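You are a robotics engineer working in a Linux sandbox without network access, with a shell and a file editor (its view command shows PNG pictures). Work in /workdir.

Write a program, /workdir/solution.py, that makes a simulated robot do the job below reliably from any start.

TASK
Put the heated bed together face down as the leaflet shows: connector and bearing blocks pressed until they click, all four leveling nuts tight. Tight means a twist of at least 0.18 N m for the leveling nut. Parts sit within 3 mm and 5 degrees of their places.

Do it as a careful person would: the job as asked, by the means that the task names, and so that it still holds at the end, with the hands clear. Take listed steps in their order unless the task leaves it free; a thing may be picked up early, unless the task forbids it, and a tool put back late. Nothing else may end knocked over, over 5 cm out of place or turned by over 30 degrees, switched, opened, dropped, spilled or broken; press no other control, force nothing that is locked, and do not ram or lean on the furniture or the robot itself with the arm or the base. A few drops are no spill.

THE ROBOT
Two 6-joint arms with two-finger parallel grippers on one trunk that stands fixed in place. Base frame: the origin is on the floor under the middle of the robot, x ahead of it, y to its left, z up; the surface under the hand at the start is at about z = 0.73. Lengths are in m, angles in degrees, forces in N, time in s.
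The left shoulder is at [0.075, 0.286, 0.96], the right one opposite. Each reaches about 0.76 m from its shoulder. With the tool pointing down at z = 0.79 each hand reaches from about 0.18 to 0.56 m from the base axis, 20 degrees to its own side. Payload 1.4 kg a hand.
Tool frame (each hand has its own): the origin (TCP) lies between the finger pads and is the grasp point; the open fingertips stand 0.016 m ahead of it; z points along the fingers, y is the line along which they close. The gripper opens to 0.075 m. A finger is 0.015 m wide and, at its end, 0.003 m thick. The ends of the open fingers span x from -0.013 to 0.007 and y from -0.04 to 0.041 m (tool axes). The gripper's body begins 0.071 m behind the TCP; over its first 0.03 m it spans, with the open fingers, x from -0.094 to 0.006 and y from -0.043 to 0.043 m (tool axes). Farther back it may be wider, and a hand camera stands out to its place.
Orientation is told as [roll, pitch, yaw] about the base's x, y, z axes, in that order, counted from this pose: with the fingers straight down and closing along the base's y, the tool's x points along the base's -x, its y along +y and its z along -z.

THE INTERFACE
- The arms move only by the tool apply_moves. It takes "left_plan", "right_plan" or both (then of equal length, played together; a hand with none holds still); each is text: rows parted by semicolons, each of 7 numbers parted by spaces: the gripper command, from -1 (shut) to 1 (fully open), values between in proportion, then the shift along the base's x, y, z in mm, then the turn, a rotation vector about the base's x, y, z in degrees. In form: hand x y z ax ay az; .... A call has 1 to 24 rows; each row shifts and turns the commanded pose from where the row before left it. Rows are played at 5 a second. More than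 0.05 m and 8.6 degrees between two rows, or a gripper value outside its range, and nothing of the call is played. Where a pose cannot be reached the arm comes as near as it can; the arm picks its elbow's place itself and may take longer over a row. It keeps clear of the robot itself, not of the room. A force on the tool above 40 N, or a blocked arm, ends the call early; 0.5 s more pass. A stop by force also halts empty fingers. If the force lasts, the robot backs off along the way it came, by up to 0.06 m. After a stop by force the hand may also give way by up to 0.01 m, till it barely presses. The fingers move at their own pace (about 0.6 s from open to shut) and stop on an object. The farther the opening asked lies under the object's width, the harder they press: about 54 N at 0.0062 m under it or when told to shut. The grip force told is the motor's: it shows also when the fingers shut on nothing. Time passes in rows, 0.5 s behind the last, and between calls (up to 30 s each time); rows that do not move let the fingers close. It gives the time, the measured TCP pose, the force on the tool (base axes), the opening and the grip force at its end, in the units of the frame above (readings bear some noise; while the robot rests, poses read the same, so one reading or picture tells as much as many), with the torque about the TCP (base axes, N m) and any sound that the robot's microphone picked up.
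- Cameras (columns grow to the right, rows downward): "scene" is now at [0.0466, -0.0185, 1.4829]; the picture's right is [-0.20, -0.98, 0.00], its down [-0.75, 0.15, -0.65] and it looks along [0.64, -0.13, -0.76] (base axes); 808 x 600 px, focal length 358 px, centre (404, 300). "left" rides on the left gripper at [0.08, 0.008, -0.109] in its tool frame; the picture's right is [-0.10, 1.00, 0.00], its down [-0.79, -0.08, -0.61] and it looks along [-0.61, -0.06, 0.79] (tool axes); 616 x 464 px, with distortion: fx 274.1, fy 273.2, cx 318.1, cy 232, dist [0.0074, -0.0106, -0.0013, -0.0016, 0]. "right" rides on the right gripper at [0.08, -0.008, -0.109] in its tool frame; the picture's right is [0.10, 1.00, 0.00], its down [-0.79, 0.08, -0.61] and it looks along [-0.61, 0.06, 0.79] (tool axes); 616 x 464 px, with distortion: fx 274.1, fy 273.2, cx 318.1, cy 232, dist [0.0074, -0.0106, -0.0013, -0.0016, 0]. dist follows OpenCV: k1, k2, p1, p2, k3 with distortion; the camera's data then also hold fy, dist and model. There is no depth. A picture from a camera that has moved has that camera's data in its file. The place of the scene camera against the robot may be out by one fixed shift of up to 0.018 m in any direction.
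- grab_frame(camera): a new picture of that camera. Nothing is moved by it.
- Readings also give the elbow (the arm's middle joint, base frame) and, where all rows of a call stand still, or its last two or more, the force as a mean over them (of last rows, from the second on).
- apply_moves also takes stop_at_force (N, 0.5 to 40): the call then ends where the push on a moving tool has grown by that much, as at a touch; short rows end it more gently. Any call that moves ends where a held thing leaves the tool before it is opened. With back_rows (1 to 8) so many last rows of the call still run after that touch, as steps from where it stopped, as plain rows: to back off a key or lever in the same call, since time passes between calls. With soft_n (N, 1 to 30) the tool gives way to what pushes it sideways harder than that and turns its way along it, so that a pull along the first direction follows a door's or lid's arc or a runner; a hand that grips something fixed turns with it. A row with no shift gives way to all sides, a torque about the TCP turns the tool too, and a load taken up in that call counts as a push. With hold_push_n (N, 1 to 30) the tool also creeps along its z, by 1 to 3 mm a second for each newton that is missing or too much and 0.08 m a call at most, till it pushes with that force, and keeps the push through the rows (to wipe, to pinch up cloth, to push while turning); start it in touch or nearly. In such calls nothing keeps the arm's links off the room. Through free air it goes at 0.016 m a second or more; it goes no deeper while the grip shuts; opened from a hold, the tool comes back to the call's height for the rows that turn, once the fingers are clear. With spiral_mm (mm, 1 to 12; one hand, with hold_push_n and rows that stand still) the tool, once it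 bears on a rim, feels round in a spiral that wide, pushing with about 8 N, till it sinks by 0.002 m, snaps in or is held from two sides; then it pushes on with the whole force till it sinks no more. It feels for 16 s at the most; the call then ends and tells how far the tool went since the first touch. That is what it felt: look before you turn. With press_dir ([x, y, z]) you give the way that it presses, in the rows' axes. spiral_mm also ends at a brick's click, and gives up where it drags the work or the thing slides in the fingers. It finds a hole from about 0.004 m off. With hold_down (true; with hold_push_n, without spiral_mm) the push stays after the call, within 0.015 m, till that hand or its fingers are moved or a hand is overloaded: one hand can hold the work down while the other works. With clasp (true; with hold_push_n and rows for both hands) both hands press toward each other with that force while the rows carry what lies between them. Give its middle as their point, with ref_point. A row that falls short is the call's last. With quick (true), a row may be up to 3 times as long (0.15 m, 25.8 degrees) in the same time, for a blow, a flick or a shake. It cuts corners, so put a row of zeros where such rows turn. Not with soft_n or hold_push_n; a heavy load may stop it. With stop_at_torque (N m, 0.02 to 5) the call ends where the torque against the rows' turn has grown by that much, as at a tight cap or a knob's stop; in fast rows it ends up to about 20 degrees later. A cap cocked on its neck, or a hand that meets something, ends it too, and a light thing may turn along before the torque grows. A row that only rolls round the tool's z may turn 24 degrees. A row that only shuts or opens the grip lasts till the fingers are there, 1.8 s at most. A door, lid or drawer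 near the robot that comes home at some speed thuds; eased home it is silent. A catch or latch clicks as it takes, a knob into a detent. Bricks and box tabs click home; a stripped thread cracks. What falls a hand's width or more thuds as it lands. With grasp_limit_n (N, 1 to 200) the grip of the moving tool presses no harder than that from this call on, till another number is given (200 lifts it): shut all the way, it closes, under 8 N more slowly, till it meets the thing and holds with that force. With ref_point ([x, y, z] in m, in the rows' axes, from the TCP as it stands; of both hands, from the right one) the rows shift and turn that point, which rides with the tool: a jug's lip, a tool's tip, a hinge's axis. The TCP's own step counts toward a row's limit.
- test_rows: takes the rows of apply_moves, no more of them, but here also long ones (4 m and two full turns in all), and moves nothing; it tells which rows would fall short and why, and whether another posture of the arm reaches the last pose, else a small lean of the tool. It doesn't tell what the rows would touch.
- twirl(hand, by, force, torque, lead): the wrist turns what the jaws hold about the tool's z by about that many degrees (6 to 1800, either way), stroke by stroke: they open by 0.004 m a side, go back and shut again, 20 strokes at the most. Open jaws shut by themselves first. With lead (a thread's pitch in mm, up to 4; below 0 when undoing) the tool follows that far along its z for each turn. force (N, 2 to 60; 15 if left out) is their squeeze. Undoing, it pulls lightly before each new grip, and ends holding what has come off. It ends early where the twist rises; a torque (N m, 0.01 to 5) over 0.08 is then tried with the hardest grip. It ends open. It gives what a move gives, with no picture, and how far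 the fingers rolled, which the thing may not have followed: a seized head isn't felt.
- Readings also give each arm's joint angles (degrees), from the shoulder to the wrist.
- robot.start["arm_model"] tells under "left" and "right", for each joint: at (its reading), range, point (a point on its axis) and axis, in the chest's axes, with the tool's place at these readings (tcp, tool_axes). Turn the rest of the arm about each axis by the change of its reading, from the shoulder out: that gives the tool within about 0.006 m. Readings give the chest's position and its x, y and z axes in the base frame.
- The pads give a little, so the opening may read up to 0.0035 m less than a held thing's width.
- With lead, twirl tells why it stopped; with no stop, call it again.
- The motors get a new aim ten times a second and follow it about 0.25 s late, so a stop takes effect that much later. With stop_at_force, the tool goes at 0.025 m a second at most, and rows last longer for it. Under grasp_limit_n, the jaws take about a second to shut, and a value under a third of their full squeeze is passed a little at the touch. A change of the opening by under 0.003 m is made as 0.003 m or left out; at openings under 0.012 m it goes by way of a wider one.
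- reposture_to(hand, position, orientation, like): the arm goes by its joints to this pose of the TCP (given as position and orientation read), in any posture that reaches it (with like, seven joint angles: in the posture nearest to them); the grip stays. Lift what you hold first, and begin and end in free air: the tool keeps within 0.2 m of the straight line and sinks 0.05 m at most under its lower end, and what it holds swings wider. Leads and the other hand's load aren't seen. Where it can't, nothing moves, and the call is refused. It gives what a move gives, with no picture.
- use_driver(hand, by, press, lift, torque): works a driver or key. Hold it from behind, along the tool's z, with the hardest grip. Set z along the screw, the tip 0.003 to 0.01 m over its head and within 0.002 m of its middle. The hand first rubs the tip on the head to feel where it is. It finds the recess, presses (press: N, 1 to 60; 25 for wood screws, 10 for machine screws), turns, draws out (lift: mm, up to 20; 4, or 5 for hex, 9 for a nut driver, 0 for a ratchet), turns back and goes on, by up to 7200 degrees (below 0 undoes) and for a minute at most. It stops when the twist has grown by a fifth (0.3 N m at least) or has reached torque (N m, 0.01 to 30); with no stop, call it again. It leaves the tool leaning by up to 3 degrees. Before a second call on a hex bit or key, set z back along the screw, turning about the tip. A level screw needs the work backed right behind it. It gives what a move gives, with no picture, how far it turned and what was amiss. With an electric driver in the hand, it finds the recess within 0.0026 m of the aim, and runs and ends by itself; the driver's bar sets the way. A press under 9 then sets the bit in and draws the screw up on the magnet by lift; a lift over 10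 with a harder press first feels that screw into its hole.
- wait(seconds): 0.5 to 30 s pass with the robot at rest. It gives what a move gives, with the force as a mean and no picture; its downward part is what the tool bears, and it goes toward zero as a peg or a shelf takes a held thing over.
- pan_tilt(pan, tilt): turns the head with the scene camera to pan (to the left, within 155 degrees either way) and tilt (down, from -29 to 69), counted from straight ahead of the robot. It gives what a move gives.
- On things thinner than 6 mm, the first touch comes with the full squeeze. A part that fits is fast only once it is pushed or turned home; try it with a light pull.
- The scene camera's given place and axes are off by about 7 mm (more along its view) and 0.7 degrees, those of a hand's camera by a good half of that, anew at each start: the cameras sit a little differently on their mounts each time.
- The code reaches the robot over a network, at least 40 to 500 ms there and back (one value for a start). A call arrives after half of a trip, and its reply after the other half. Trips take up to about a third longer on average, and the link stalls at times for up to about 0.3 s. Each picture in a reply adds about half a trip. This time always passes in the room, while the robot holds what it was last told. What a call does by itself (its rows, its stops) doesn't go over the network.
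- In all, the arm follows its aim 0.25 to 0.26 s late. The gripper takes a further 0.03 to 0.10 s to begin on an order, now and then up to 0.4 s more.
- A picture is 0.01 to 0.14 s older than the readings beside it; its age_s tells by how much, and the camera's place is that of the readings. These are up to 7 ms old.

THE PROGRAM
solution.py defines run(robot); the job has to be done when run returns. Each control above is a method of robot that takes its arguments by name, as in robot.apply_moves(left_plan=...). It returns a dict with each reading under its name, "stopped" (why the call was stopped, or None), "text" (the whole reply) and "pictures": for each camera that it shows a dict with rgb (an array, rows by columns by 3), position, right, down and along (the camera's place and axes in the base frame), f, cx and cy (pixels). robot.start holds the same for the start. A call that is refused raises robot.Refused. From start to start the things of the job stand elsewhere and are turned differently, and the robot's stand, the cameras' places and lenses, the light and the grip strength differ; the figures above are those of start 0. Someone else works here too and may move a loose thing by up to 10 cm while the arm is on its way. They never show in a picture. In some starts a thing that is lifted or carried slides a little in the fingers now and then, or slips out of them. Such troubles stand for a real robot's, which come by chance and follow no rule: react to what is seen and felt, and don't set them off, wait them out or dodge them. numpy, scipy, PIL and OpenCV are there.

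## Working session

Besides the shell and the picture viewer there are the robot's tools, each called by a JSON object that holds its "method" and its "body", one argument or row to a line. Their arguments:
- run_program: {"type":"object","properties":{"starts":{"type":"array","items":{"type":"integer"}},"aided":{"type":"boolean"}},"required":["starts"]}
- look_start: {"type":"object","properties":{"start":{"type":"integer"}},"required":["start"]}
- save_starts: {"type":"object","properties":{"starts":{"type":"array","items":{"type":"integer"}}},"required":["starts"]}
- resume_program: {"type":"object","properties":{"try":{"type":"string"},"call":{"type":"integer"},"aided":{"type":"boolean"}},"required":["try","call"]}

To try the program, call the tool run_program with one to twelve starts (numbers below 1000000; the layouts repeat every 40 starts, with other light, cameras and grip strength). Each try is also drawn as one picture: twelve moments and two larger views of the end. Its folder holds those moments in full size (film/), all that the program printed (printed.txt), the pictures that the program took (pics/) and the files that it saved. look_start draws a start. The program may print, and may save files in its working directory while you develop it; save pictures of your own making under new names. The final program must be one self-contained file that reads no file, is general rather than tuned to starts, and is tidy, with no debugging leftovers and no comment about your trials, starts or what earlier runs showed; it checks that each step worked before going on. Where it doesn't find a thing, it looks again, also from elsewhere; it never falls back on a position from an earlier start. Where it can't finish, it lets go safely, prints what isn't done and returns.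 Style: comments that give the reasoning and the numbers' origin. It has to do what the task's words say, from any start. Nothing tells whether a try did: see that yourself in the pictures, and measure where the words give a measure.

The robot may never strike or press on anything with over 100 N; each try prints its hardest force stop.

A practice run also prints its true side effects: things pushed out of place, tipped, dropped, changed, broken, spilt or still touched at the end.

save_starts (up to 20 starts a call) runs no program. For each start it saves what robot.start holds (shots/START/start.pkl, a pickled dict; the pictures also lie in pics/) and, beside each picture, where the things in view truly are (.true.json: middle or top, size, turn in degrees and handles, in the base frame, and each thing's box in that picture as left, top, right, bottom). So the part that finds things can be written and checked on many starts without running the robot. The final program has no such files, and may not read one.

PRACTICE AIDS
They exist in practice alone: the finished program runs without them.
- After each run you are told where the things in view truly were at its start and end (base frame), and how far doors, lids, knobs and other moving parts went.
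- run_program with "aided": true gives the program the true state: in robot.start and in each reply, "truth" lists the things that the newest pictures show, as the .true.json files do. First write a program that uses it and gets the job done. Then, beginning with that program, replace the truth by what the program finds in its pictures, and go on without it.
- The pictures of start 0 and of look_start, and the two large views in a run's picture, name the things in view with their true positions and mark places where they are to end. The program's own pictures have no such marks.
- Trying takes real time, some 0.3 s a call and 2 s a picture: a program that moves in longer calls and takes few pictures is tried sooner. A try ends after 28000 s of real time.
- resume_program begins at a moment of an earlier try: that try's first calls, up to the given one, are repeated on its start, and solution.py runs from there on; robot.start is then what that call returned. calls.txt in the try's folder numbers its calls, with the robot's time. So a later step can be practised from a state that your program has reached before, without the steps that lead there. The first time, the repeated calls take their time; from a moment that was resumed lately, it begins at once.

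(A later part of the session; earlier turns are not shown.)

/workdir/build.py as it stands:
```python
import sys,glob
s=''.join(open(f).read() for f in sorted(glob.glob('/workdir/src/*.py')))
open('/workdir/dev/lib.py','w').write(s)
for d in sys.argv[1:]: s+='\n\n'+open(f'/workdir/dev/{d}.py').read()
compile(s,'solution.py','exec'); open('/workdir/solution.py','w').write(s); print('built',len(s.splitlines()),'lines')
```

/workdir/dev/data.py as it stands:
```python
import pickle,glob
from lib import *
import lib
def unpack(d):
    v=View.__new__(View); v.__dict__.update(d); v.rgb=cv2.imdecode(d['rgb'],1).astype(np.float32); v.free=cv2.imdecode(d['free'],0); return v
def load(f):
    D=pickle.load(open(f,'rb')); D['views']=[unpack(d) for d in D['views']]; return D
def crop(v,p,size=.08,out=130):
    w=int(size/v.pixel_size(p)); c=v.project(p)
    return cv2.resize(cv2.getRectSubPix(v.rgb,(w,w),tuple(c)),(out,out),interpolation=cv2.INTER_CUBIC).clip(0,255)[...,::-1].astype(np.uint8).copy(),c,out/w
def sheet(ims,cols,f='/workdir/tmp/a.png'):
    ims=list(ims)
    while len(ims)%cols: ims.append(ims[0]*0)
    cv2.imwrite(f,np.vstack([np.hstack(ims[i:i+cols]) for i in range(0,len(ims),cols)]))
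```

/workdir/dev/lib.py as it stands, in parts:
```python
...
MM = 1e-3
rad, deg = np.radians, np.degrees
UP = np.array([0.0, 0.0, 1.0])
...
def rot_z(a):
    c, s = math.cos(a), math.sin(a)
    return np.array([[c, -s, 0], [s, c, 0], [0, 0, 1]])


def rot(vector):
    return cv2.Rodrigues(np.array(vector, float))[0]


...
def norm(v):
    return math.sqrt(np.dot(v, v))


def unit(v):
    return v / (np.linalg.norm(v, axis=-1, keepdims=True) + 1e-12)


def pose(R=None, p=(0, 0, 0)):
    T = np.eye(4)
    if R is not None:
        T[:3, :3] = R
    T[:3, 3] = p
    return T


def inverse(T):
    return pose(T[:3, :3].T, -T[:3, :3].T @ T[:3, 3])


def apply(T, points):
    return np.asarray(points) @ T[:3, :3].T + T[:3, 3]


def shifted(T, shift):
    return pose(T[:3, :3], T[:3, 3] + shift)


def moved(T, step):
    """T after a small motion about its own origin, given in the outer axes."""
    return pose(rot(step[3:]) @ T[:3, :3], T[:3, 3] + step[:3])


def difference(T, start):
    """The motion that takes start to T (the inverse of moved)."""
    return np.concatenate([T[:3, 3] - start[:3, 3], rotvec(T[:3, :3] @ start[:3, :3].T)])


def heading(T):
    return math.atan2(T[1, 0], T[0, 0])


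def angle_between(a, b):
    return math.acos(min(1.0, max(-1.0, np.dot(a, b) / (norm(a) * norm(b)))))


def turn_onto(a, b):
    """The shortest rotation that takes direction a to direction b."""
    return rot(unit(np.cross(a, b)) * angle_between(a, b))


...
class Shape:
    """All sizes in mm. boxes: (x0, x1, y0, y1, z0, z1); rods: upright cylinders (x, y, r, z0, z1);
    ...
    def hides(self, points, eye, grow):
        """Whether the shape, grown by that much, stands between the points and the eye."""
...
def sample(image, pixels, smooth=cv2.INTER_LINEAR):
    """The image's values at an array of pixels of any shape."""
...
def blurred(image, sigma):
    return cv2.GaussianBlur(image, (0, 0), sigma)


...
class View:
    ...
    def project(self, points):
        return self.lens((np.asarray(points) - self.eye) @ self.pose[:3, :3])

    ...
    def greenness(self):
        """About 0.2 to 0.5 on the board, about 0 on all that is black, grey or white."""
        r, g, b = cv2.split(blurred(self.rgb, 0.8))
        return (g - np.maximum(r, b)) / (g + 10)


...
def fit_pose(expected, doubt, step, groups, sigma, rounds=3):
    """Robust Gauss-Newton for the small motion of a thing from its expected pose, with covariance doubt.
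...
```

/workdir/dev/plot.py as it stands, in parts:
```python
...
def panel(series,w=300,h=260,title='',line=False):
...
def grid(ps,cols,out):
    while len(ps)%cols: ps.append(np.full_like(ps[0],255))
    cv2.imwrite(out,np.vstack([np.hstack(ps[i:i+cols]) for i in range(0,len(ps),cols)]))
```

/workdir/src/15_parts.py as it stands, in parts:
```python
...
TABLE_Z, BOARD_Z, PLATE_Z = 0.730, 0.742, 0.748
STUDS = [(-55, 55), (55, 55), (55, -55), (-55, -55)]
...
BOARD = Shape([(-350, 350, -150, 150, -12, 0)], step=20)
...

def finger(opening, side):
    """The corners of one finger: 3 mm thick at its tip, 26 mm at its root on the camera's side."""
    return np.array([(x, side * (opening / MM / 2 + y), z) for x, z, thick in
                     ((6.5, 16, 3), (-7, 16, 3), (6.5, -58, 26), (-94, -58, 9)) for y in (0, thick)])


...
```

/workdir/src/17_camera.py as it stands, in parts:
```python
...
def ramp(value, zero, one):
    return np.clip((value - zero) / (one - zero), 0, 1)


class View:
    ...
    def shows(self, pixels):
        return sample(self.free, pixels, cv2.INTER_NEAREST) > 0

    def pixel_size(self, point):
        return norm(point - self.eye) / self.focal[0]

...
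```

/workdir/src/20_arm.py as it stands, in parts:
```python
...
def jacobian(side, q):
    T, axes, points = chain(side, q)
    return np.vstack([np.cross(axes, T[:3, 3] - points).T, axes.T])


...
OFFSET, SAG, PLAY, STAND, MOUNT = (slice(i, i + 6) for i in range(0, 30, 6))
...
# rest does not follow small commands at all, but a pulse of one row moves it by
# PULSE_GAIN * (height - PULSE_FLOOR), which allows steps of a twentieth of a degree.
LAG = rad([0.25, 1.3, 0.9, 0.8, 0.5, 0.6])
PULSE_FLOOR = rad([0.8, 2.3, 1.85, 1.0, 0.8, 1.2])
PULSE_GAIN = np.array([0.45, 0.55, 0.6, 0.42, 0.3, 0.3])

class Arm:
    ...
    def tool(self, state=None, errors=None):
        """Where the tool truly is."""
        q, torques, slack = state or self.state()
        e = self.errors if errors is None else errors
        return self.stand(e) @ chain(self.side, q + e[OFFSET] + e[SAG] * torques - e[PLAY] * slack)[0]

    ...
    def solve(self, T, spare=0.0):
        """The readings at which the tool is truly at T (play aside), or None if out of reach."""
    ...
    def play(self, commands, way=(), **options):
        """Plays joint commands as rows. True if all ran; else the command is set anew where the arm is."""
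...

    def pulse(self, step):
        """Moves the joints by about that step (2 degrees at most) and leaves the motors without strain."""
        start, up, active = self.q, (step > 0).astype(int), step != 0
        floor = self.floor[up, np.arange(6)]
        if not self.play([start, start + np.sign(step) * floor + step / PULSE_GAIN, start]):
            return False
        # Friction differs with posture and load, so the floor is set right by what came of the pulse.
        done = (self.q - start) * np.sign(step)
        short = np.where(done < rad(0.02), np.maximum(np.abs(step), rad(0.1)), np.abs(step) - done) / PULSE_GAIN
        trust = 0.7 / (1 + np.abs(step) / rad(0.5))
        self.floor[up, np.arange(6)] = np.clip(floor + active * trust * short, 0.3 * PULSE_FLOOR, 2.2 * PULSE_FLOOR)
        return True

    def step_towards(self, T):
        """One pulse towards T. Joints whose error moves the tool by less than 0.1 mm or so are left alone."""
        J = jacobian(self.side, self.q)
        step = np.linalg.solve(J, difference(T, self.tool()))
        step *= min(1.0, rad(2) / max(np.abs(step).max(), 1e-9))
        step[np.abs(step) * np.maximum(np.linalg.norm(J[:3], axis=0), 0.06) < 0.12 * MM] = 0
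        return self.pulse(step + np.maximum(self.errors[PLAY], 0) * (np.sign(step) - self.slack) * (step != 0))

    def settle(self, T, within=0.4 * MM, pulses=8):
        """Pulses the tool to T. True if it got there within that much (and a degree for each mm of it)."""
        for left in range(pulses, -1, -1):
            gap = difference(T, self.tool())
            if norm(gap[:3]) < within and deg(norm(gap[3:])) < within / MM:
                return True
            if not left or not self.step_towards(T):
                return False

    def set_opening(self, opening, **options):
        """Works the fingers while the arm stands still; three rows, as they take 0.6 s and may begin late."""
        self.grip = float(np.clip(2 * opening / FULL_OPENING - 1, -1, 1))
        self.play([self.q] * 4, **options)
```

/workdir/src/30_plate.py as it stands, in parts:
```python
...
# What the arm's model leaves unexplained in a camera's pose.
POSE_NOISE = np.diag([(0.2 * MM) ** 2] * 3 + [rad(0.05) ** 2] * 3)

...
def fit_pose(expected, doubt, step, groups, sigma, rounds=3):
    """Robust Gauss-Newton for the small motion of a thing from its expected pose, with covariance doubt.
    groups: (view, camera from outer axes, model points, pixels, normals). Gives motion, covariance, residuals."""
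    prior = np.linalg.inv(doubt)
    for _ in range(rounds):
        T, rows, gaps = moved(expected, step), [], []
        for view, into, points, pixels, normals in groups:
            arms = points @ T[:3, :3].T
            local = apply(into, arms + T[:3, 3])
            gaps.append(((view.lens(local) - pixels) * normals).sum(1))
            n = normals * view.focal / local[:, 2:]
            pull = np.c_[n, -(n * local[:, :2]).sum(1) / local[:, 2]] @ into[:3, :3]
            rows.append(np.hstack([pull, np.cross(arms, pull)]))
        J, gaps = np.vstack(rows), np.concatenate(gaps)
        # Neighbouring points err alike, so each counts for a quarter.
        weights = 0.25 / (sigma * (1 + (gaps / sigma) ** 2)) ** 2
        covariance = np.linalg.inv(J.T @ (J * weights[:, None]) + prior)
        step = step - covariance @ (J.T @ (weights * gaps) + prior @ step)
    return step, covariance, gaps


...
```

View /workdir/tmp/a.png

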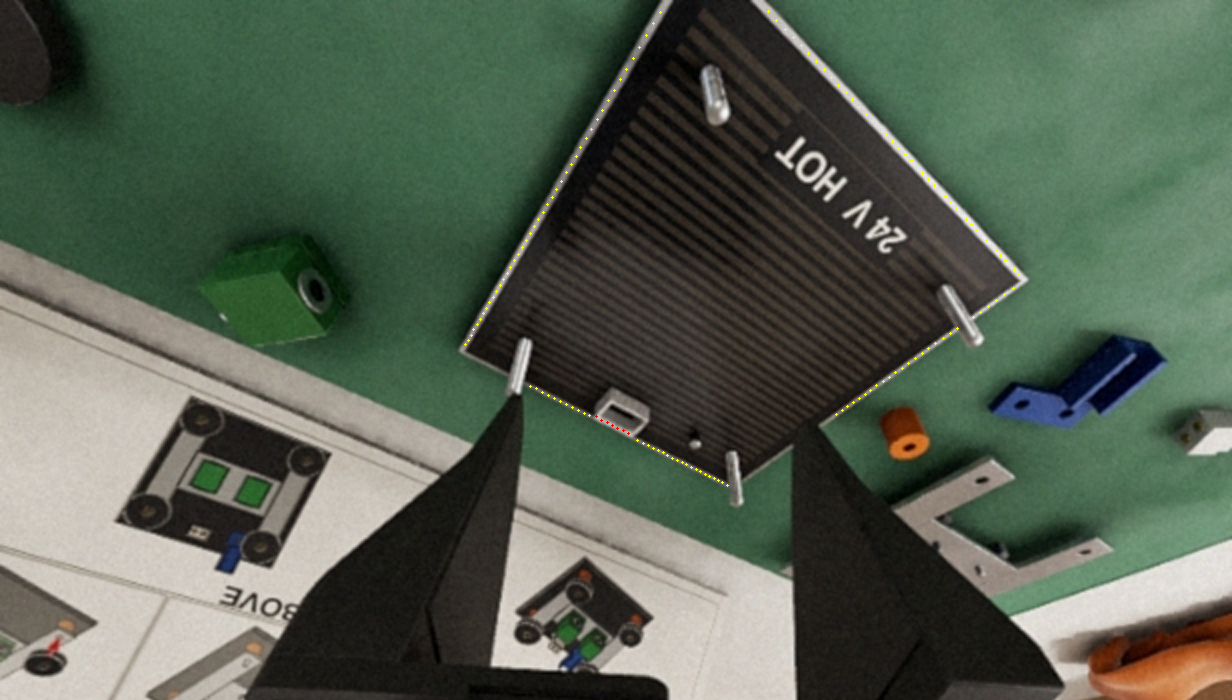

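```bash
cd /workdir; python3 - <<'EOF'
p='src/30_plate.py'; s=open(p).read()
s=s.replace("""        # Neighbouring points err alike, so each counts for a quarter.
        weights = 0.25 / (sigma * (1 + (gaps / sigma) ** 2)) ** 2
""","""        weights = (0.7 * sigma * (1 + (gaps / sigma) ** 2)) ** -2
""").replace("[rad(0.05) ** 2] * 3","[rad(0.08) ** 2] * 3")
open(p,'w').write(s)
p='src/20_arm.py'; s=open(p).read()
old=s[s.index("    def pulse(self, step):"):s.index("    def set_opening")]
new='''    def pulse(self, step):
        """Moves the joints by about that step (2 degrees at most) and leaves the motors without strain."""
        start, slack, up, active = self.q, self.slack, (step > 0).astype(int), step != 0
        floor = self.floor[up, np.arange(6)]
        if not self.play([start, start + np.sign(step) * floor + step / PULSE_GAIN, start]):
            return False
        self.slack = np.where(active, self.slack, slack)  # what the other joints' readings did is noise
        # Friction differs with posture and load, so the floor is set right by what came of the pulse.
        done = (self.q - start) * np.sign(step)
        short = np.where(done < rad(0.03), np.maximum(np.abs(step), rad(0.15)), np.abs(step) - done) / PULSE_GAIN
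        trust = 0.4 / (1 + np.abs(step) / rad(0.5))
        self.floor[up, np.arange(6)] = np.clip(floor + active * trust * short, 0.5 * PULSE_FLOOR, 1.8 * PULSE_FLOOR)
        return True

    def gap(self, T, point):
        """The motion from where the tool is to T, as that of a point given in the tool's axes."""
        return difference(T @ pose(p=point), self.tool() @ pose(p=point))

    def step_towards(self, T, point, within):
        """One pulse towards T, by those joints that promise the least error: each one that is moved adds its
        scatter, and a small lean of the tool is a good price for a quiet wrist joint doing a big one's work."""
        J = jacobian(self.side, self.q)
        J[:3] += np.cross(J[3:].T, self.tool()[:3, :3] @ point).T
        J, gap = J / within[:, None], self.gap(T, point) / within
        levers, best = (J * J).sum(0), (np.inf, None)
        for used in map(np.array, itertools.product((False, True), repeat=6)):
            step = np.zeros(6)
            step[used] = np.linalg.solve(J[:, used].T @ J[:, used] + np.diag(0.02 * levers[used]), J[:, used].T @ gap)
            error = ((gap - J @ step) ** 2).sum() + (levers * used * (PULSE_SCATTER ** 2 + 0.04 * step ** 2)).sum()
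            if used.any() and error < best[0]:
                best = error, step
        step = best[1] * min(1.0, rad(2) / max(np.abs(best[1]).max(), 1e-9))
        return self.pulse(step + np.maximum(self.errors[PLAY], 0) * (np.sign(step) - self.slack) * (step != 0))

    def settle(self, T, across, height, turn=rad(1.5), point=np.zeros(3), pulses=10):
        """Pulses the tool to T. True if the point got there within these bounds."""
        within = np.array([across, across, height, turn, turn, turn])
        for left in range(pulses, -1, -1):
            gap = self.gap(T, point) / within
            if max(norm(gap[:2]), abs(gap[2]), norm(gap[3:])) < 1:
                return True
            if not left or not self.step_towards(T, point, within):
                return False

'''
s=s.replace(old,new)
s=s.replace("""# PULSE_GAIN * (height - PULSE_FLOOR), which allows steps of a twentieth of a degree.""","""# PULSE_GAIN * (height - PULSE_FLOOR), give or take PULSE_SCATTER. That allows steps of half a mm.""")
s=s.replace("""PULSE_FLOOR = rad([0.8, 2.3, 1.85, 1.0, 0.8, 1.2])
PULSE_GAIN = np.array([0.45, 0.55, 0.6, 0.42, 0.3, 0.3])""","""PULSE_FLOOR = rad([0.8, 2.45, 1.6, 1.1, 0.9, 1.0])
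PULSE_GAIN = np.array([0.4, 0.55, 0.5, 0.36, 0.32, 0.33])
PULSE_SCATTER = rad([0.06, 0.11, 0.25, 0.09, 0.04, 0.08])""")
open(p,'w').write(s)
EOF
python3 build.py; cat > tmp/t11.py <<'EOF'
import sys; sys.path.insert(0,'dev')
from data import *
from plot import *
np.set_printoptions(precision=2,suppress=True,linewidth=200)
K=('block','relief','short','tall','nut','connector','carriage'); ps=[]; ps2=[]
for f in sorted(glob.glob('runs/009*/data.pkl')):
    D=load(f); C={k:[] for k in K+('board','table')}; rng=np.random.default_rng(0)
    B=[t for t in D['truth'] if 'board' in t['name']]
    for v in D['views'][1:]:
        im=blurred(v.rgb,.8); g=v.greenness(); ok=(g>.15)&(v.free>0)
        bd=np.median(im[ok],0)
        if not isinstance(v.tag,int): continue
        t=D['truth'][v.tag]; p=apply(D['W'],t['centre'])
        if norm(v.project(p)-[318,222])>30: continue
        k=[k for k in K if k in t['name']][0]; r={'block':.011,'nut':.016,'carriage':.014}.get(k,.005); a=rng.uniform(0,7,12)
        C[k]+=[(c,bd) for c in sample(im,v.project(p+r*np.c_[np.cos(a),np.sin(a),0*a]))]
        px=im[ok]; C['board']+=[(c,bd) for c in px[rng.integers(len(px),size=12)]]
    lg=lambda k:np.log(np.array([c for c,b in C[k]])+5); lb=lambda k:np.log(np.array([b for c,b in C[k]])+5)
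    ps.append(panel([((lg(k)-lb(k))[:,0]-(lg(k)-lb(k))[:,1],(lg(k)-lb(k))[:,2]-(lg(k)-lb(k))[:,1]) for k in('relief','short','block','nut','tall','board')],w=440,h=380,title=f[9:17]+' log r/g vs log b/g rel. board'))
    print(f[9:17],{k:np.median([c for c,b in C[k]],0).astype(int).tolist() for k in C if C[k]})
grid(ps,4,'tmp/a.png')
EOF
python3 tmp/t11.py
```

```text
built 921 lines
start0/d {'block': [52, 111, 59], 'relief': [33, 57, 81], 'short': [152, 38, 35], 'tall': [220, 133, 49], 'nut': [45, 48, 46], 'connector': [192, 192, 190], 'carriage': [150, 146, 142], 'board': [71, 114, 91]}
start11/ {'block': [75, 154, 70], 'relief': [20, 48, 87], 'short': [177, 40, 34], 'tall': [202, 111, 35], 'nut': [61, 56, 47], 'connector': [237, 232, 221], 'carriage': [131, 124, 111], 'board': [99, 144, 99]}
start15/ {'block': [54, 98, 45], 'relief': [19, 47, 79], 'short': [173, 46, 45], 'tall': [169, 89, 31], 'nut': [47, 39, 35], 'connector': [214, 216, 217], 'carriage': [134, 136, 135], 'board': [68, 103, 74]}
start16/ {'block': [51, 105, 53], 'relief': [40, 77, 113], 'short': [169, 44, 38], 'tall': [205, 124, 45], 'nut': [45, 44, 41], 'connector': [240, 239, 236], 'carriage': [163, 162, 157], 'board': [72, 115, 86]}
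start19/ {'block': [77, 131, 66], 'relief': [15, 35, 60], 'short': [86, 10, 8], 'tall': [194, 97, 32], 'nut': [52, 45, 39], 'connector': [249, 242, 231], 'carriage': [148, 143, 134], 'board': [76, 114, 82]}
start24/ {'block': [56, 117, 61], 'relief': [11, 37, 91], 'short': [180, 47, 46], 'tall': [158, 69, 18], 'nut': [67, 61, 57], 'board': [80, 121, 95]}
start27/ {'block': [93, 174, 87], 'relief': [37, 70, 93], 'short': [184, 56, 53], 'tall': [207, 125, 45], 'nut': [76, 72, 61], 'connector': [233, 242, 242], 'carriage': [152, 155, 150], 'board': [101, 151, 111]}
start9/d {'block': [41, 89, 46], 'relief': [6, 22, 53], 'short': [133, 30, 28], 'tall': [181, 92, 30], 'nut': [37, 37, 34], 'connector': [191, 188, 181], 'carriage': [118, 115, 110], 'board': [59, 94, 71]}
```

View /workdir/tmp/a.png

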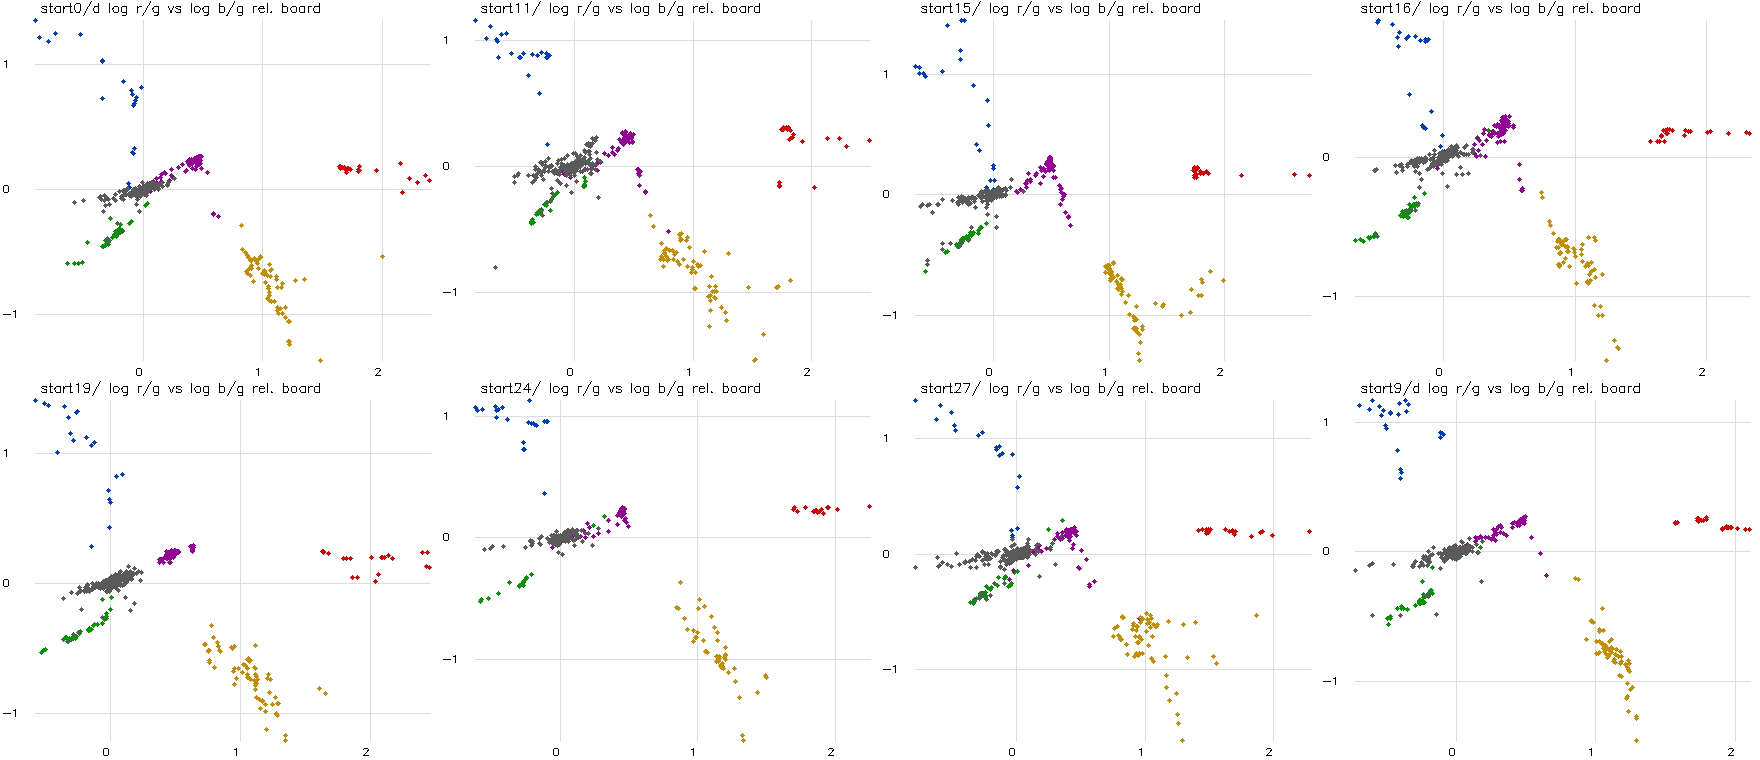

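```bash
cd /workdir; python3 - <<'EOF'
p='src/15_parts.py'; s=open(p).read()
new='''

class Kind:
    """A kind of part. rests: the ways it can lie, as turns from upright. period: the turn about its upright
    after which it looks the same, 0 if it is round. spot: its radius as a spot of colour on the table."""

    def __init__(self, name, count, shape, rests, period, spot):
        self.name, self.count, self.shape, self.period, self.spot = name, count, shape, rad(period), spot * MM
        self.rests = [rot(rad(r)) for r in rests]


def spacer_shape(height):
    return Shape(rods=[(0, 0, 8, 0, height)], rings=[((0, 0, z), 2.8, 2) for z in (0, height)])


UPRIGHT, OVER, ON_X, ON_Y = (0, 0, 0), (180, 0, 0), (0, 90, 0), (90, 0, 0)
RELIEF = Kind("strain relief", 1,
              Shape([(-9, 32, -8, 8, 0, 4.8), (13.6, 30.5, 8, 38, 0, 4), (13.6, 16, 8, 38, 0, 13),
                     (28.1, 30.5, 8, 38, 0, 13)],
                    rings=[((x, 0, z), 2.8, 2) for x in (0, 23) for z in (0, 4.8)], step=2),
              [UPRIGHT, ON_X, (163, 0, 0)], 360, 18)
CONNECTOR = Kind("connector", 1,
                 Shape([(-9, 9, -6, 6, 7, 20), (-7.85, 7.85, -4.5, 4.5, 0, 7)],
                       rings=[((x, 0, 20), 1.8, 2) for x in (-4.2, 4.2)], step=1.3),
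                 [UPRIGHT, OVER, ON_X, ON_Y], 180, 11)
SHORT_SPACER = Kind("short spacer", 1, spacer_shape(13), [UPRIGHT, ON_Y], 0, 9)
TALL_SPACER = Kind("tall spacer", 3, spacer_shape(18), [UPRIGHT, ON_Y], 0, 10)
CARRIAGE = Kind("carriage", 1,
                Shape([(44, 66, -66, 66, 0, 4), (-66, -44, -66, 66, 0, 4), (-44, 44, -22, 22, 0, 4)],
                      [(x, y, 2, 4, 10) for x in (-22, 22) for y in (-10, 10)],
                      [((x, y, 4), 2.9, 2) for x, y in STUDS], step=4),
                [UPRIGHT], 180, 0)
BLOCK = Kind("bearing block", 2,
             Shape([(-13, 13, -16, 16, 0, 25)],
                   rings=[((0, y, 15.5), r, 1) for y in (-16.4, 16.4) for r in (4, 7.5)], step=2),
             [UPRIGHT, OVER, ON_X, ON_Y], 180, 17)
NUT = Kind("leveling nut", 4,
           Shape(rods=[(0, 0, 19, 3, 12.4), (0, 0, 7, 0, 3)], rings=[((0, 0, 12.6), r, 2) for r in (2.5, 4.9)], step=2),
           [UPRIGHT], 0, 19)
KINDS = (RELIEF, CONNECTOR, SHORT_SPACER, TALL_SPACER, CARRIAGE, BLOCK, NUT)


def finger(opening'''
s=s.replace("\n\ndef finger(opening",new,1); open(p,'w').write(s)
p='src/17_camera.py'; s=open(p).read()
s+='''
    @functools.cached_property
    def colours(self):
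        """log(red / green), log(blue / green) and log(brightness), each less the board's own, which takes
        out the colour cast and the exposure. Grey comes to lie at 0.45, 0.22."""
        r, g, b = cv2.split(np.log(blurred(self.rgb, 0.7) + 5))
        channels, board = (r - g, b - g, np.maximum(np.maximum(r, g), b)), self.greenness() > 0.12
        if board.sum() < 500:
            return channels[0] + 0.45, channels[1] + 0.22, channels[2] - math.log(120)
        # The cutting mat is darker and less red than the board, hence a little above the median.
        return [c - np.float32(np.percentile(c[board][::7], share)) for c, share in zip(channels, (60, 55, 60))]

    def tint(self, kind):
        """For each pixel, 0 to 1: how far it has this kind's colour."""
        red, blue, light = self.colours
        if kind is RELIEF:
            return ramp(blue - 0.3 * red, 0.3, 0.6)
        if kind is SHORT_SPACER:
            return ramp(red, 0.85, 1.3) * ramp(blue + 0.15 * red, -0.2, 0.1)
        if kind is TALL_SPACER:
            return ramp(red, 0.45, 0.75) * ramp(blue + 0.15 * red, -0.08, -0.35)
        if kind is BLOCK:
            return ramp(blue - 0.15 * red, -0.1, -0.22) * ramp(red, 0.35, 0.15)
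        grey = ramp(red, 0.15, 0.32) * ramp(red, 1.0, 0.75) * ramp(blue, 0.6, 0.42)
        if kind is NUT:
            return grey * ramp(light, 0.25, -0.25)
        if kind is CARRIAGE:
            return grey * ramp(light, -0.6, -0.3)
        return grey * ramp(blue, -0.05, 0.08) * ramp(light, 0.0, 0.4)
'''
open(p,'w').write(s)
EOF
cat > src/40_finding.py <<'EOF'


# ---------------------------------------------------------------------------
# Finding the parts: first as spots in a view from above that is put together
# from several pictures, then exactly, by fitting their edges.
# ---------------------------------------------------------------------------

CELL = 2.5 * MM
MAP_X, MAP_Y = np.meshgrid(np.arange(0.17, 0.84, CELL), np.arange(-0.6, 0.6, CELL), indexing="ij")


def from_above(views, heights, images):
    """Lays images(view), a list of them, onto the table's map and averages over the views, the sharper ones
    counting more. Gives the maps, and where any view saw the table."""
    points = np.stack([MAP_X, MAP_Y, heights + 0 * MAP_X], -1).astype(np.float32)
    total, weights = 0, 0
    for view in views:
        pixels, ray = view.project(points).astype(np.float32), view.eye - points
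        distance = np.linalg.norm(ray, axis=-1)
        weight = view.shows(pixels) * (ray[..., 2] / distance) ** 3 / distance
        total = total + np.array([sample(image.astype(np.float32), pixels) for image in images(view)]) * weight
        weights = weights + weight
    return (total / np.maximum(weights, 1e-9)).astype(np.float32), weights > 0.2


def outline_match(image, shape, turns, band):
    """The pose on the map where the image is highest in a band within the shape's outline and lowest in one
    around it, and that contrast."""
    n = int((shape.radius + band) / CELL) + 2
    best, cells = (-np.inf, None), np.stack(np.mgrid[-n:n + 1, -n:n + 1], -1).reshape(-1, 2) * CELL
    for turn in turns:
        points = np.c_[cells, np.full(len(cells), shape.corners[:, 2].min() + 2 * MM)] @ rot_z(turn)
        inside = (shape.distance(points) < 0).reshape(2 * n + 1, -1).astype(np.uint8)
        square = np.ones((2 * round(band / CELL) + 1,) * 2, np.uint8)
        inner, outer = inside - cv2.erode(inside, square), cv2.dilate(inside, square) - inside
        scores = cv2.filter2D(image, -1, (inner / inner.sum() - outer / outer.sum()).astype(np.float32))
        i = np.unravel_index(scores.argmax(), scores.shape)
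        best = max(best, (scores[i], pose(rot_z(turn), (MAP_X[i], MAP_Y[i], BOARD_Z))), key=lambda b: b[0])
    return best[::-1]


def find_board(views):
    (green,), _ = from_above(views, BOARD_Z, lambda view: [ramp(view.greenness(), 0.05, 0.15)])
    T, _ = outline_match(green, BOARD, rad(np.arange(0, 180, 4)), 25 * MM)
    return outline_match(green, BOARD, heading(T) + rad(np.arange(-4, 4.1, 0.4)), 8 * MM)[0]


def ground(board, points):
    """The height of the board or the table under these points."""
    local = apply(inverse(board), points)
    return np.where((np.abs(local[..., :2]) < BOARD.corners[:, :2].max(0)).all(-1), BOARD_Z, TABLE_Z)


def spots(views, board, kinds):
    """For each kind, the places that have its colour and size, as (strength, point), the clearest first."""
    def images(view):
        red, blue, light = view.colours
        return [view.tint(kind) for kind in kinds] + [ramp(blue + 0.15 * red, 0.1, -0.2) * ramp(red, 0.3, 0.5), light]

    def disc(image, inner, outer):
        distance = np.hypot(*np.mgrid[-16:17, -16:17]) * CELL
        kernel = ((distance >= inner) & (distance < outer)).astype(np.float32)
        return cv2.filter2D(image, -1, kernel / kernel.sum())

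    heights = ground(board, np.stack([MAP_X, MAP_Y, 0 * MAP_X], -1)) + 10 * MM
    (*maps, brass, light), seen = from_above(views, heights, images)
    # Just behind the board stands the leaflet, with pictures of all the parts.
    local = apply(inverse(board), np.stack([MAP_X, MAP_Y, 0 * MAP_X], -1))
    seen &= local[..., 1] * np.sign(board[0, 1]) < 0.165
    found = {}
    for kind, image in zip(kinds, maps):
        if kind is CARRIAGE:
            T, contrast = outline_match(image * seen, kind.shape, rad(np.arange(0, 180, 5)), 10 * MM)
            found[kind] = [(contrast, T[:3, 3] + 12 * MM * UP)]
            continue
        around = disc(image, 1.3 * kind.spot, 2 * kind.spot)
        strength = disc(image, 0, kind.spot) - 1.5 * around
        if kind is NUT:  # shadows are dark, too, but have no brass in the middle
            strength = (strength + around) * ramp(disc(brass, 0, 7 * MM) - disc(brass, 9 * MM, 16 * MM), -0.03, 0.1)
        if kind is CONNECTOR:  # on the white table only its shading gives it away
            even = cv2.medianBlur(np.clip(light * 100 + 128, 0, 255).astype(np.uint8), 21) / 100 - 1.28
            uneven = np.minimum(np.abs(light - even), 0.3).astype(np.float32)
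            shading = disc(uneven, 0, 1.3 * kind.spot) - disc(uneven, 2 * kind.spot, 3 * kind.spot)
            strength = np.maximum(strength, 4 * shading * ramp(disc(image, 0, 1.5 * kind.spot), 0.5, 0.8))
        strength = strength * seen
        peaks = np.argwhere((strength >= cv2.dilate(strength, np.ones((11, 11)))) & (strength > 0.08))
        found[kind] = sorted(((strength[i, j], np.array([MAP_X[i, j], MAP_Y[i, j], heights[i, j]])) for i, j in peaks),
                             key=lambda spot: -spot[0])
    return found


class Sight:
    """One picture, prepared for fitting one kind of part. blockers: (shape, pose) of what may hide it."""

    def __init__(self, view, kind, blockers=()):
        self.view, self.shape, self.blockers = view, kind.shape, blockers
        self.tint = view.tint(kind).astype(np.float32)
        self.near_tint = 0.3 + 0.7 * cv2.dilate(self.tint, np.ones((5, 5)))
        smooth = blurred(view.rgb, 0.6)
        self.slopes = [cv2.Sobel(smooth, -1, dx, 1 - dx, scale=1 / 8) for dx in (1, 0)]

    def edges(self, T):
        """The edge points in sight, with their pixels and normals; and which lie on the outline, where the
        normal points outwards."""
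        view, eye = self.view, apply(inverse(T), self.view.eye)
        points, tangents = self.shape.edges(eye)
        world = apply(T, points)
        pixels = view.project(world)
        keep = view.shows(pixels) & ~self.shape.hides(points, eye, -0.15 * MM)
        for shape, place in self.blockers:
            keep &= ~shape.hides(apply(inverse(place), world), apply(inverse(place), view.eye), -0.3 * MM)
        points, tangents, pixels = points[keep], tangents[keep], pixels[keep]
        rays = unit(points - eye)
        sideways = unit(np.cross(rays, tangents))
        normals = unit(view.project(apply(T, points + 0.1 * MM * tangents)) - pixels) @ [[0, -1], [1, 0]]
        normals *= np.sign(((view.project(apply(T, points + 0.1 * MM * sideways)) - pixels) * normals).sum(1))[:, None]
        left, right = (self.shape.hides(points + s * MM * sideways + 0.2 * rays, eye, 0) for s in (1, -1))
        normals[left & ~right] *= -1
        return points, pixels, normals, left != right

    def crossing(self, pixels, normals):
        """How strongly the colour changes across these edges and not along them, 0 to 1."""
        gx, gy = (sample(slope, pixels) for slope in self.slopes)
        nx, ny = normals[..., :1], normals[..., 1:]
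        across, along = np.linalg.norm(gx * nx + gy * ny, axis=-1), np.linalg.norm(gx * ny - gy * nx, axis=-1)
        return np.maximum(across - along, 0) / (across + 12) * sample(self.near_tint, pixels)

    def match(self, T, shifts):
        """How well the part at T fits the picture for each of these shifts in pixels, about 0 to 1."""
        _, pixels, normals, outline = self.edges(T)
        if outline.sum() < 8:
            return np.zeros(len(shifts))
        if len(shifts) > 1:
            pixels, normals, outline = (a[::len(a) // 70 + 1] for a in (pixels, normals, outline))
        at = pixels + shifts[:, None]
        inside, outside = (sample(self.tint, (at + s * normals)[:, outline]) for s in (-2.5, 2.5))
        return self.crossing(at, normals).mean(1) + 0.3 * (inside - 0.7 * outside).mean(1)

    def edge_points(self, T, reach):
        """For each edge point, the clearest change of colour within reach pixels; as a group for fit_pose."""
        points, pixels, normals, _ = self.edges(T)
        s = np.arange(-reach - 0.75, reach + 0.76, 0.25)
        at = pixels[:, None] + normals[:, None] * s[:, None]
        profiles = sample(self.view.rgb, at, cv2.INTER_CUBIC)
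        slope = np.linalg.norm(profiles[:, 4:] - profiles[:, :-4], axis=2)
        a, b, c = slope[:, :-2], slope[:, 1:-1], slope[:, 2:]
        worth = ((b >= a) & (b > c) & (b > 7)) * np.sqrt(b) * np.exp(-(s[3:-3] / reach) ** 2)
        worth = worth * sample(self.near_tint, at[:, 3:-3])
        pick = np.arange(len(points)), worth.argmax(1)
        offset = s[3:-3][pick[1]] + 0.125 * (a - c)[pick] / np.minimum((a - 2 * b + c)[pick], -1e-6)
        found = worth[pick] > 0
        targets = pixels + normals * offset[:, None]
        return self.view, inverse(self.view.pose), points[found], targets[found], normals[found]


def refine(sights, expected, doubt, start=None, reaches=(4, 3, 2, 1.5, 1.5)):
    """The pose that fits the edges best, given its expected value and covariance (about the part's middle);
    and how well it fits."""
    middle = pose(p=sights[0].shape.centre)
    step = np.zeros(6) if start is None else difference(start @ middle, expected @ middle)
    for reach in reaches:
        T = moved(expected @ middle, step) @ inverse(middle)
        groups = [sight.edge_points(T, reach) for sight in sights]
        groups = [(view, into, points - middle[:3, 3], *rest) for view, into, points, *rest in groups]
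        step, _, _ = fit_pose(expected @ middle, doubt, step, groups, reach / 3, rounds=2)
    T = moved(expected @ middle, step) @ inverse(middle)
    return T, np.mean([sight.match(T, np.zeros((1, 2)))[0] for sight in sights])


def spread(shift, turn, axes=np.eye(3)):
    """A pose's covariance from its doubts along and about these axes, in mm and degrees."""
    A = np.kron(np.eye(2), axes)
    return A @ np.diag(np.r_[np.multiply(shift, (MM,) * 3), rad(np.multiply(turn, (1,) * 3))] ** 2) @ A.T


def likely_poses(sights, turns, point, reach, count):
    """Tries the part in each of these turns within reach of the point. Gives the best few poses."""
    centre, tried = sights[0].shape.centre, []
    for R in turns:
        T, score = pose(R, point - R @ centre), 0
        normal, wanted = np.diag([1e-3, 1e-3, 0.02]), np.zeros(3)  # with one picture, the height stays
        for sight in sights:
            size = sight.view.pixel_size(point)
            steps = np.arange(-reach / size, reach / size + 1, 2)
            shifts = np.stack(np.meshgrid(steps, steps), -1).reshape(-1, 2)
            scores = sight.match(T, shifts)
            score += scores.max()
            J = (sight.view.project(point + MM * np.eye(3)) - sight.view.project(point)).T / MM * size
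            normal, wanted = normal + J.T @ J, wanted + J.T @ shifts[scores.argmax()] * size
        tried.append((score, shifted(T, np.linalg.solve(normal, wanted))))
    best = []
    for _, T in sorted(tried, key=lambda t: -t[0]):
        if len(best) < count and all(norm(difference(T, other)[3:]) > rad(16) for other in best):
            best.append(T)
    return best


def board_edge(board, point):
    """How far the point lies outside the board's nearest edge, and that edge's outward direction."""
    local = apply(inverse(board), point)[:2]
    beyond = np.abs(local) - BOARD.corners[:, :2].max(0)
    axis = beyond.argmax()
    return beyond[axis], board[:3, axis] * np.sign(local[axis])


def lowest(kind, T):
    return apply(T, kind.shape.corners)[:, 2].min()


def fit_part(kind, views, board, point, blockers=()):
    """The pose of a part that lies near the point, and how well that fits the pictures."""
    sights = [Sight(view, kind, blockers) for view in views]
    beyond, outward = board_edge(board, point)
    leans = [0, 18, 36] if abs(beyond) < kind.shape.radius + 6 * MM and kind is not CARRIAGE else [0]
    turns = []
    for rest in kind.rests:
        span = kind.period if abs(rest[2, 2]) > 0.99 else 2 * np.pi if kind.period else np.pi
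        for turn in np.arange(0, max(span, 1e-6), min(rad(15), 4 * MM / kind.shape.radius)):
            turns += [rot(np.cross(UP, outward) * rad(lean)) @ rot_z(turn) @ rest for lean in leans]
    fits = [refine(sights, T, spread(4, 12)) for T in likely_poses(sights, turns, point, 11 * MM, 6)]
    T, score = max(fits, key=lambda fit: fit[1])
    # What all but lies flat does lie flat, and then the fit has only three unknowns.
    for rest in kind.rests:
        up = T[:3, :3] @ rest[2]
        if not kind.period and abs(rest[2, 2]) < 0.5:  # a round part may lie on any line of its side
            up = unit(UP - T[:3, 2] * T[2, 2])
        if angle_between(up, UP) < rad(7):
            flat = pose(turn_onto(up, UP) @ T[:3, :3])
            flat = shifted(flat, apply(T, kind.shape.centre) - apply(flat, kind.shape.centre))
            sink = ground(board, apply(flat, kind.shape.centre)) - lowest(kind, flat)
            if abs(sink) < 2.5 * MM:
                flat = shifted(flat, sink * UP)
            return refine(sights, flat, spread((2, 2, 0.7), (0.3, 0.3, 5)), reaches=(2, 1.5, 1.5))
    return T, score
EOF
python3 build.py; cat > tmp/t12.py <<'EOF'
import sys,time; sys.path.insert(0,'dev')
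from data import *
np.set_printoptions(precision=1,suppress=True,linewidth=200)
KEY={RELIEF:'relief',CONNECTOR:'connector',SHORT_SPACER:'short',TALL_SPACER:'tall',CARRIAGE:'carriage',BLOCK:'block',NUT:'nut'}
if __name__=='__main__':
 for f in sorted(glob.glob('runs/009*/data.pkl')):
    D=load(f); V=[v for v in D['views'] if v.tag=='cal']; t=time.time(); B=find_board(V); t1=time.time(); S=spots(V,B,KINDS)
    tb=[t for t in D['truth'] if 'board' in t['name']]
    print(f[9:17],'board',apply(inverse(D['W']),B[:3,3])*1e3,deg(heading(inverse(D['W'])@B)).round(1),tb and tb[0]['centre'],round(t1-t,1),round(time.time()-t1,1))
    o=''
    for k in KINDS:
        P=[apply(D['W'],t['centre']) for t in D['truth'] if KEY[k] in t['name']]
        o+=KEY[k]+' '+' '.join(f"{s:.2f}:{min(norm((p-q)[:2]) for q in P)*1e3:.0f}" for s,p in S[k][:k.count+2])+' | '
    print('   ',o)
EOF
python3 tmp/t12.py
```

```text
built 1224 lines
start0/d board [540.  -93.4 742. ] 89.3 [] 0.9 1.0
    relief 0.65:9 | connector 0.85:1 0.69:265 0.55:217 | short 0.64:3 | tall 0.89:1 0.80:2 0.74:2 0.30:166 0.21:203 | carriage 0.80:1 | block 0.59:2 0.56:17 0.49:14 | nut 0.87:3 0.85:0 0.85:1 0.83:2 0.50:269 0.48:224 | 
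start11/ board [544.1   5.1 742. ] 90.5 [] 0.8 0.8
    relief 0.61:5 | connector 0.82:5 0.33:274 0.33:504 | short 0.87:1 | tall 0.72:1 0.66:2 0.42:88 0.26:151 0.25:240 | carriage 0.72:2 | block 0.75:2 0.58:14 | nut 0.94:2 0.93:1 0.89:3 0.84:6 0.50:141 0.50:106 | 
start15/ board [589.3   3.3 742. ] 89.6 [] 0.8 0.7
    relief 0.71:13 | connector 0.87:2 0.68:503 0.57:394 | short 0.63:1 0.36:28 0.09:103 | tall 0.83:0 0.81:1 0.79:3 0.42:292 0.41:340 | carriage 0.68:1 | block 0.83:2 0.66:4 | nut 0.92:1 0.89:1 0.86:3 0.82:1 0.59:199 0.58:214 | 
start16/ board [488.7 -46.8 742. ] 89.3 [] 0.8 0.7
    relief 0.59:8 | connector 0.86:2 0.54:389 0.53:318 | short 0.77:3 | tall 0.84:1 0.78:2 0.67:2 0.43:196 0.34:236 | carriage 0.78:1 | block 0.54:3 0.49:11 0.09:56 | nut 0.93:1 0.90:1 0.90:2 0.88:2 0.62:535 0.25:137 | 
start19/ board [490.1   6.1 742. ] 89.2 [] 0.8 0.7
    relief 0.63:6 | connector 0.46:700 0.46:7 0.45:527 | short 0.66:2 0.08:109 | tall 0.77:1 0.71:3 0.67:10 0.59:8 0.42:199 | carriage 0.77:1 | block 0.74:1 0.62:14 | nut 0.90:1 0.88:2 0.84:2 0.64:5 0.46:277 0.41:220 | 
start24/ board [ 494.1 -128.1  742. ] 45.0 [0.488, -0.134, 0.74] 0.8 0.7
    relief 0.69:4 | connector 0.82:2 0.52:410 0.37:460 | short 0.74:6 | tall 0.78:1 0.60:5 0.59:2 0.34:182 0.30:184 | carriage 0.79:3 | block 0.54:4 0.41:7 0.26:26 | nut 0.94:2 0.94:2 0.93:4 0.89:2 0.47:637 0.27:595 | 
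start27/ board [490.6 -46.4 742. ] 90.5 [] 0.8 0.7
    relief 0.68:8 | connector 0.78:1 0.29:623 0.28:86 | short 0.89:3 0.30:441 0.18:446 | tall 0.73:1 0.72:1 0.69:2 0.38:122 0.37:158 | carriage 0.79:2 | block 0.63:3 0.48:1 0.13:196 | nut 0.93:1 0.92:1 0.90:1 0.87:1 0.55:247 0.49:228 | 
start9/d board [592.8 -98.  742. ] 89.2 [] 0.8 0.7
    relief 0.65:2 | connector 0.90:0 0.50:459 0.46:352 | short 0.86:2 0.08:470 | tall 0.93:2 0.74:1 0.63:13 0.41:22 0.35:147 | carriage 0.71:2 | block 0.66:4 0.39:19 0.27:14 | nut 0.88:0 0.86:0 0.85:2 0.79:4 0.59:106 0.49:161 | 
```

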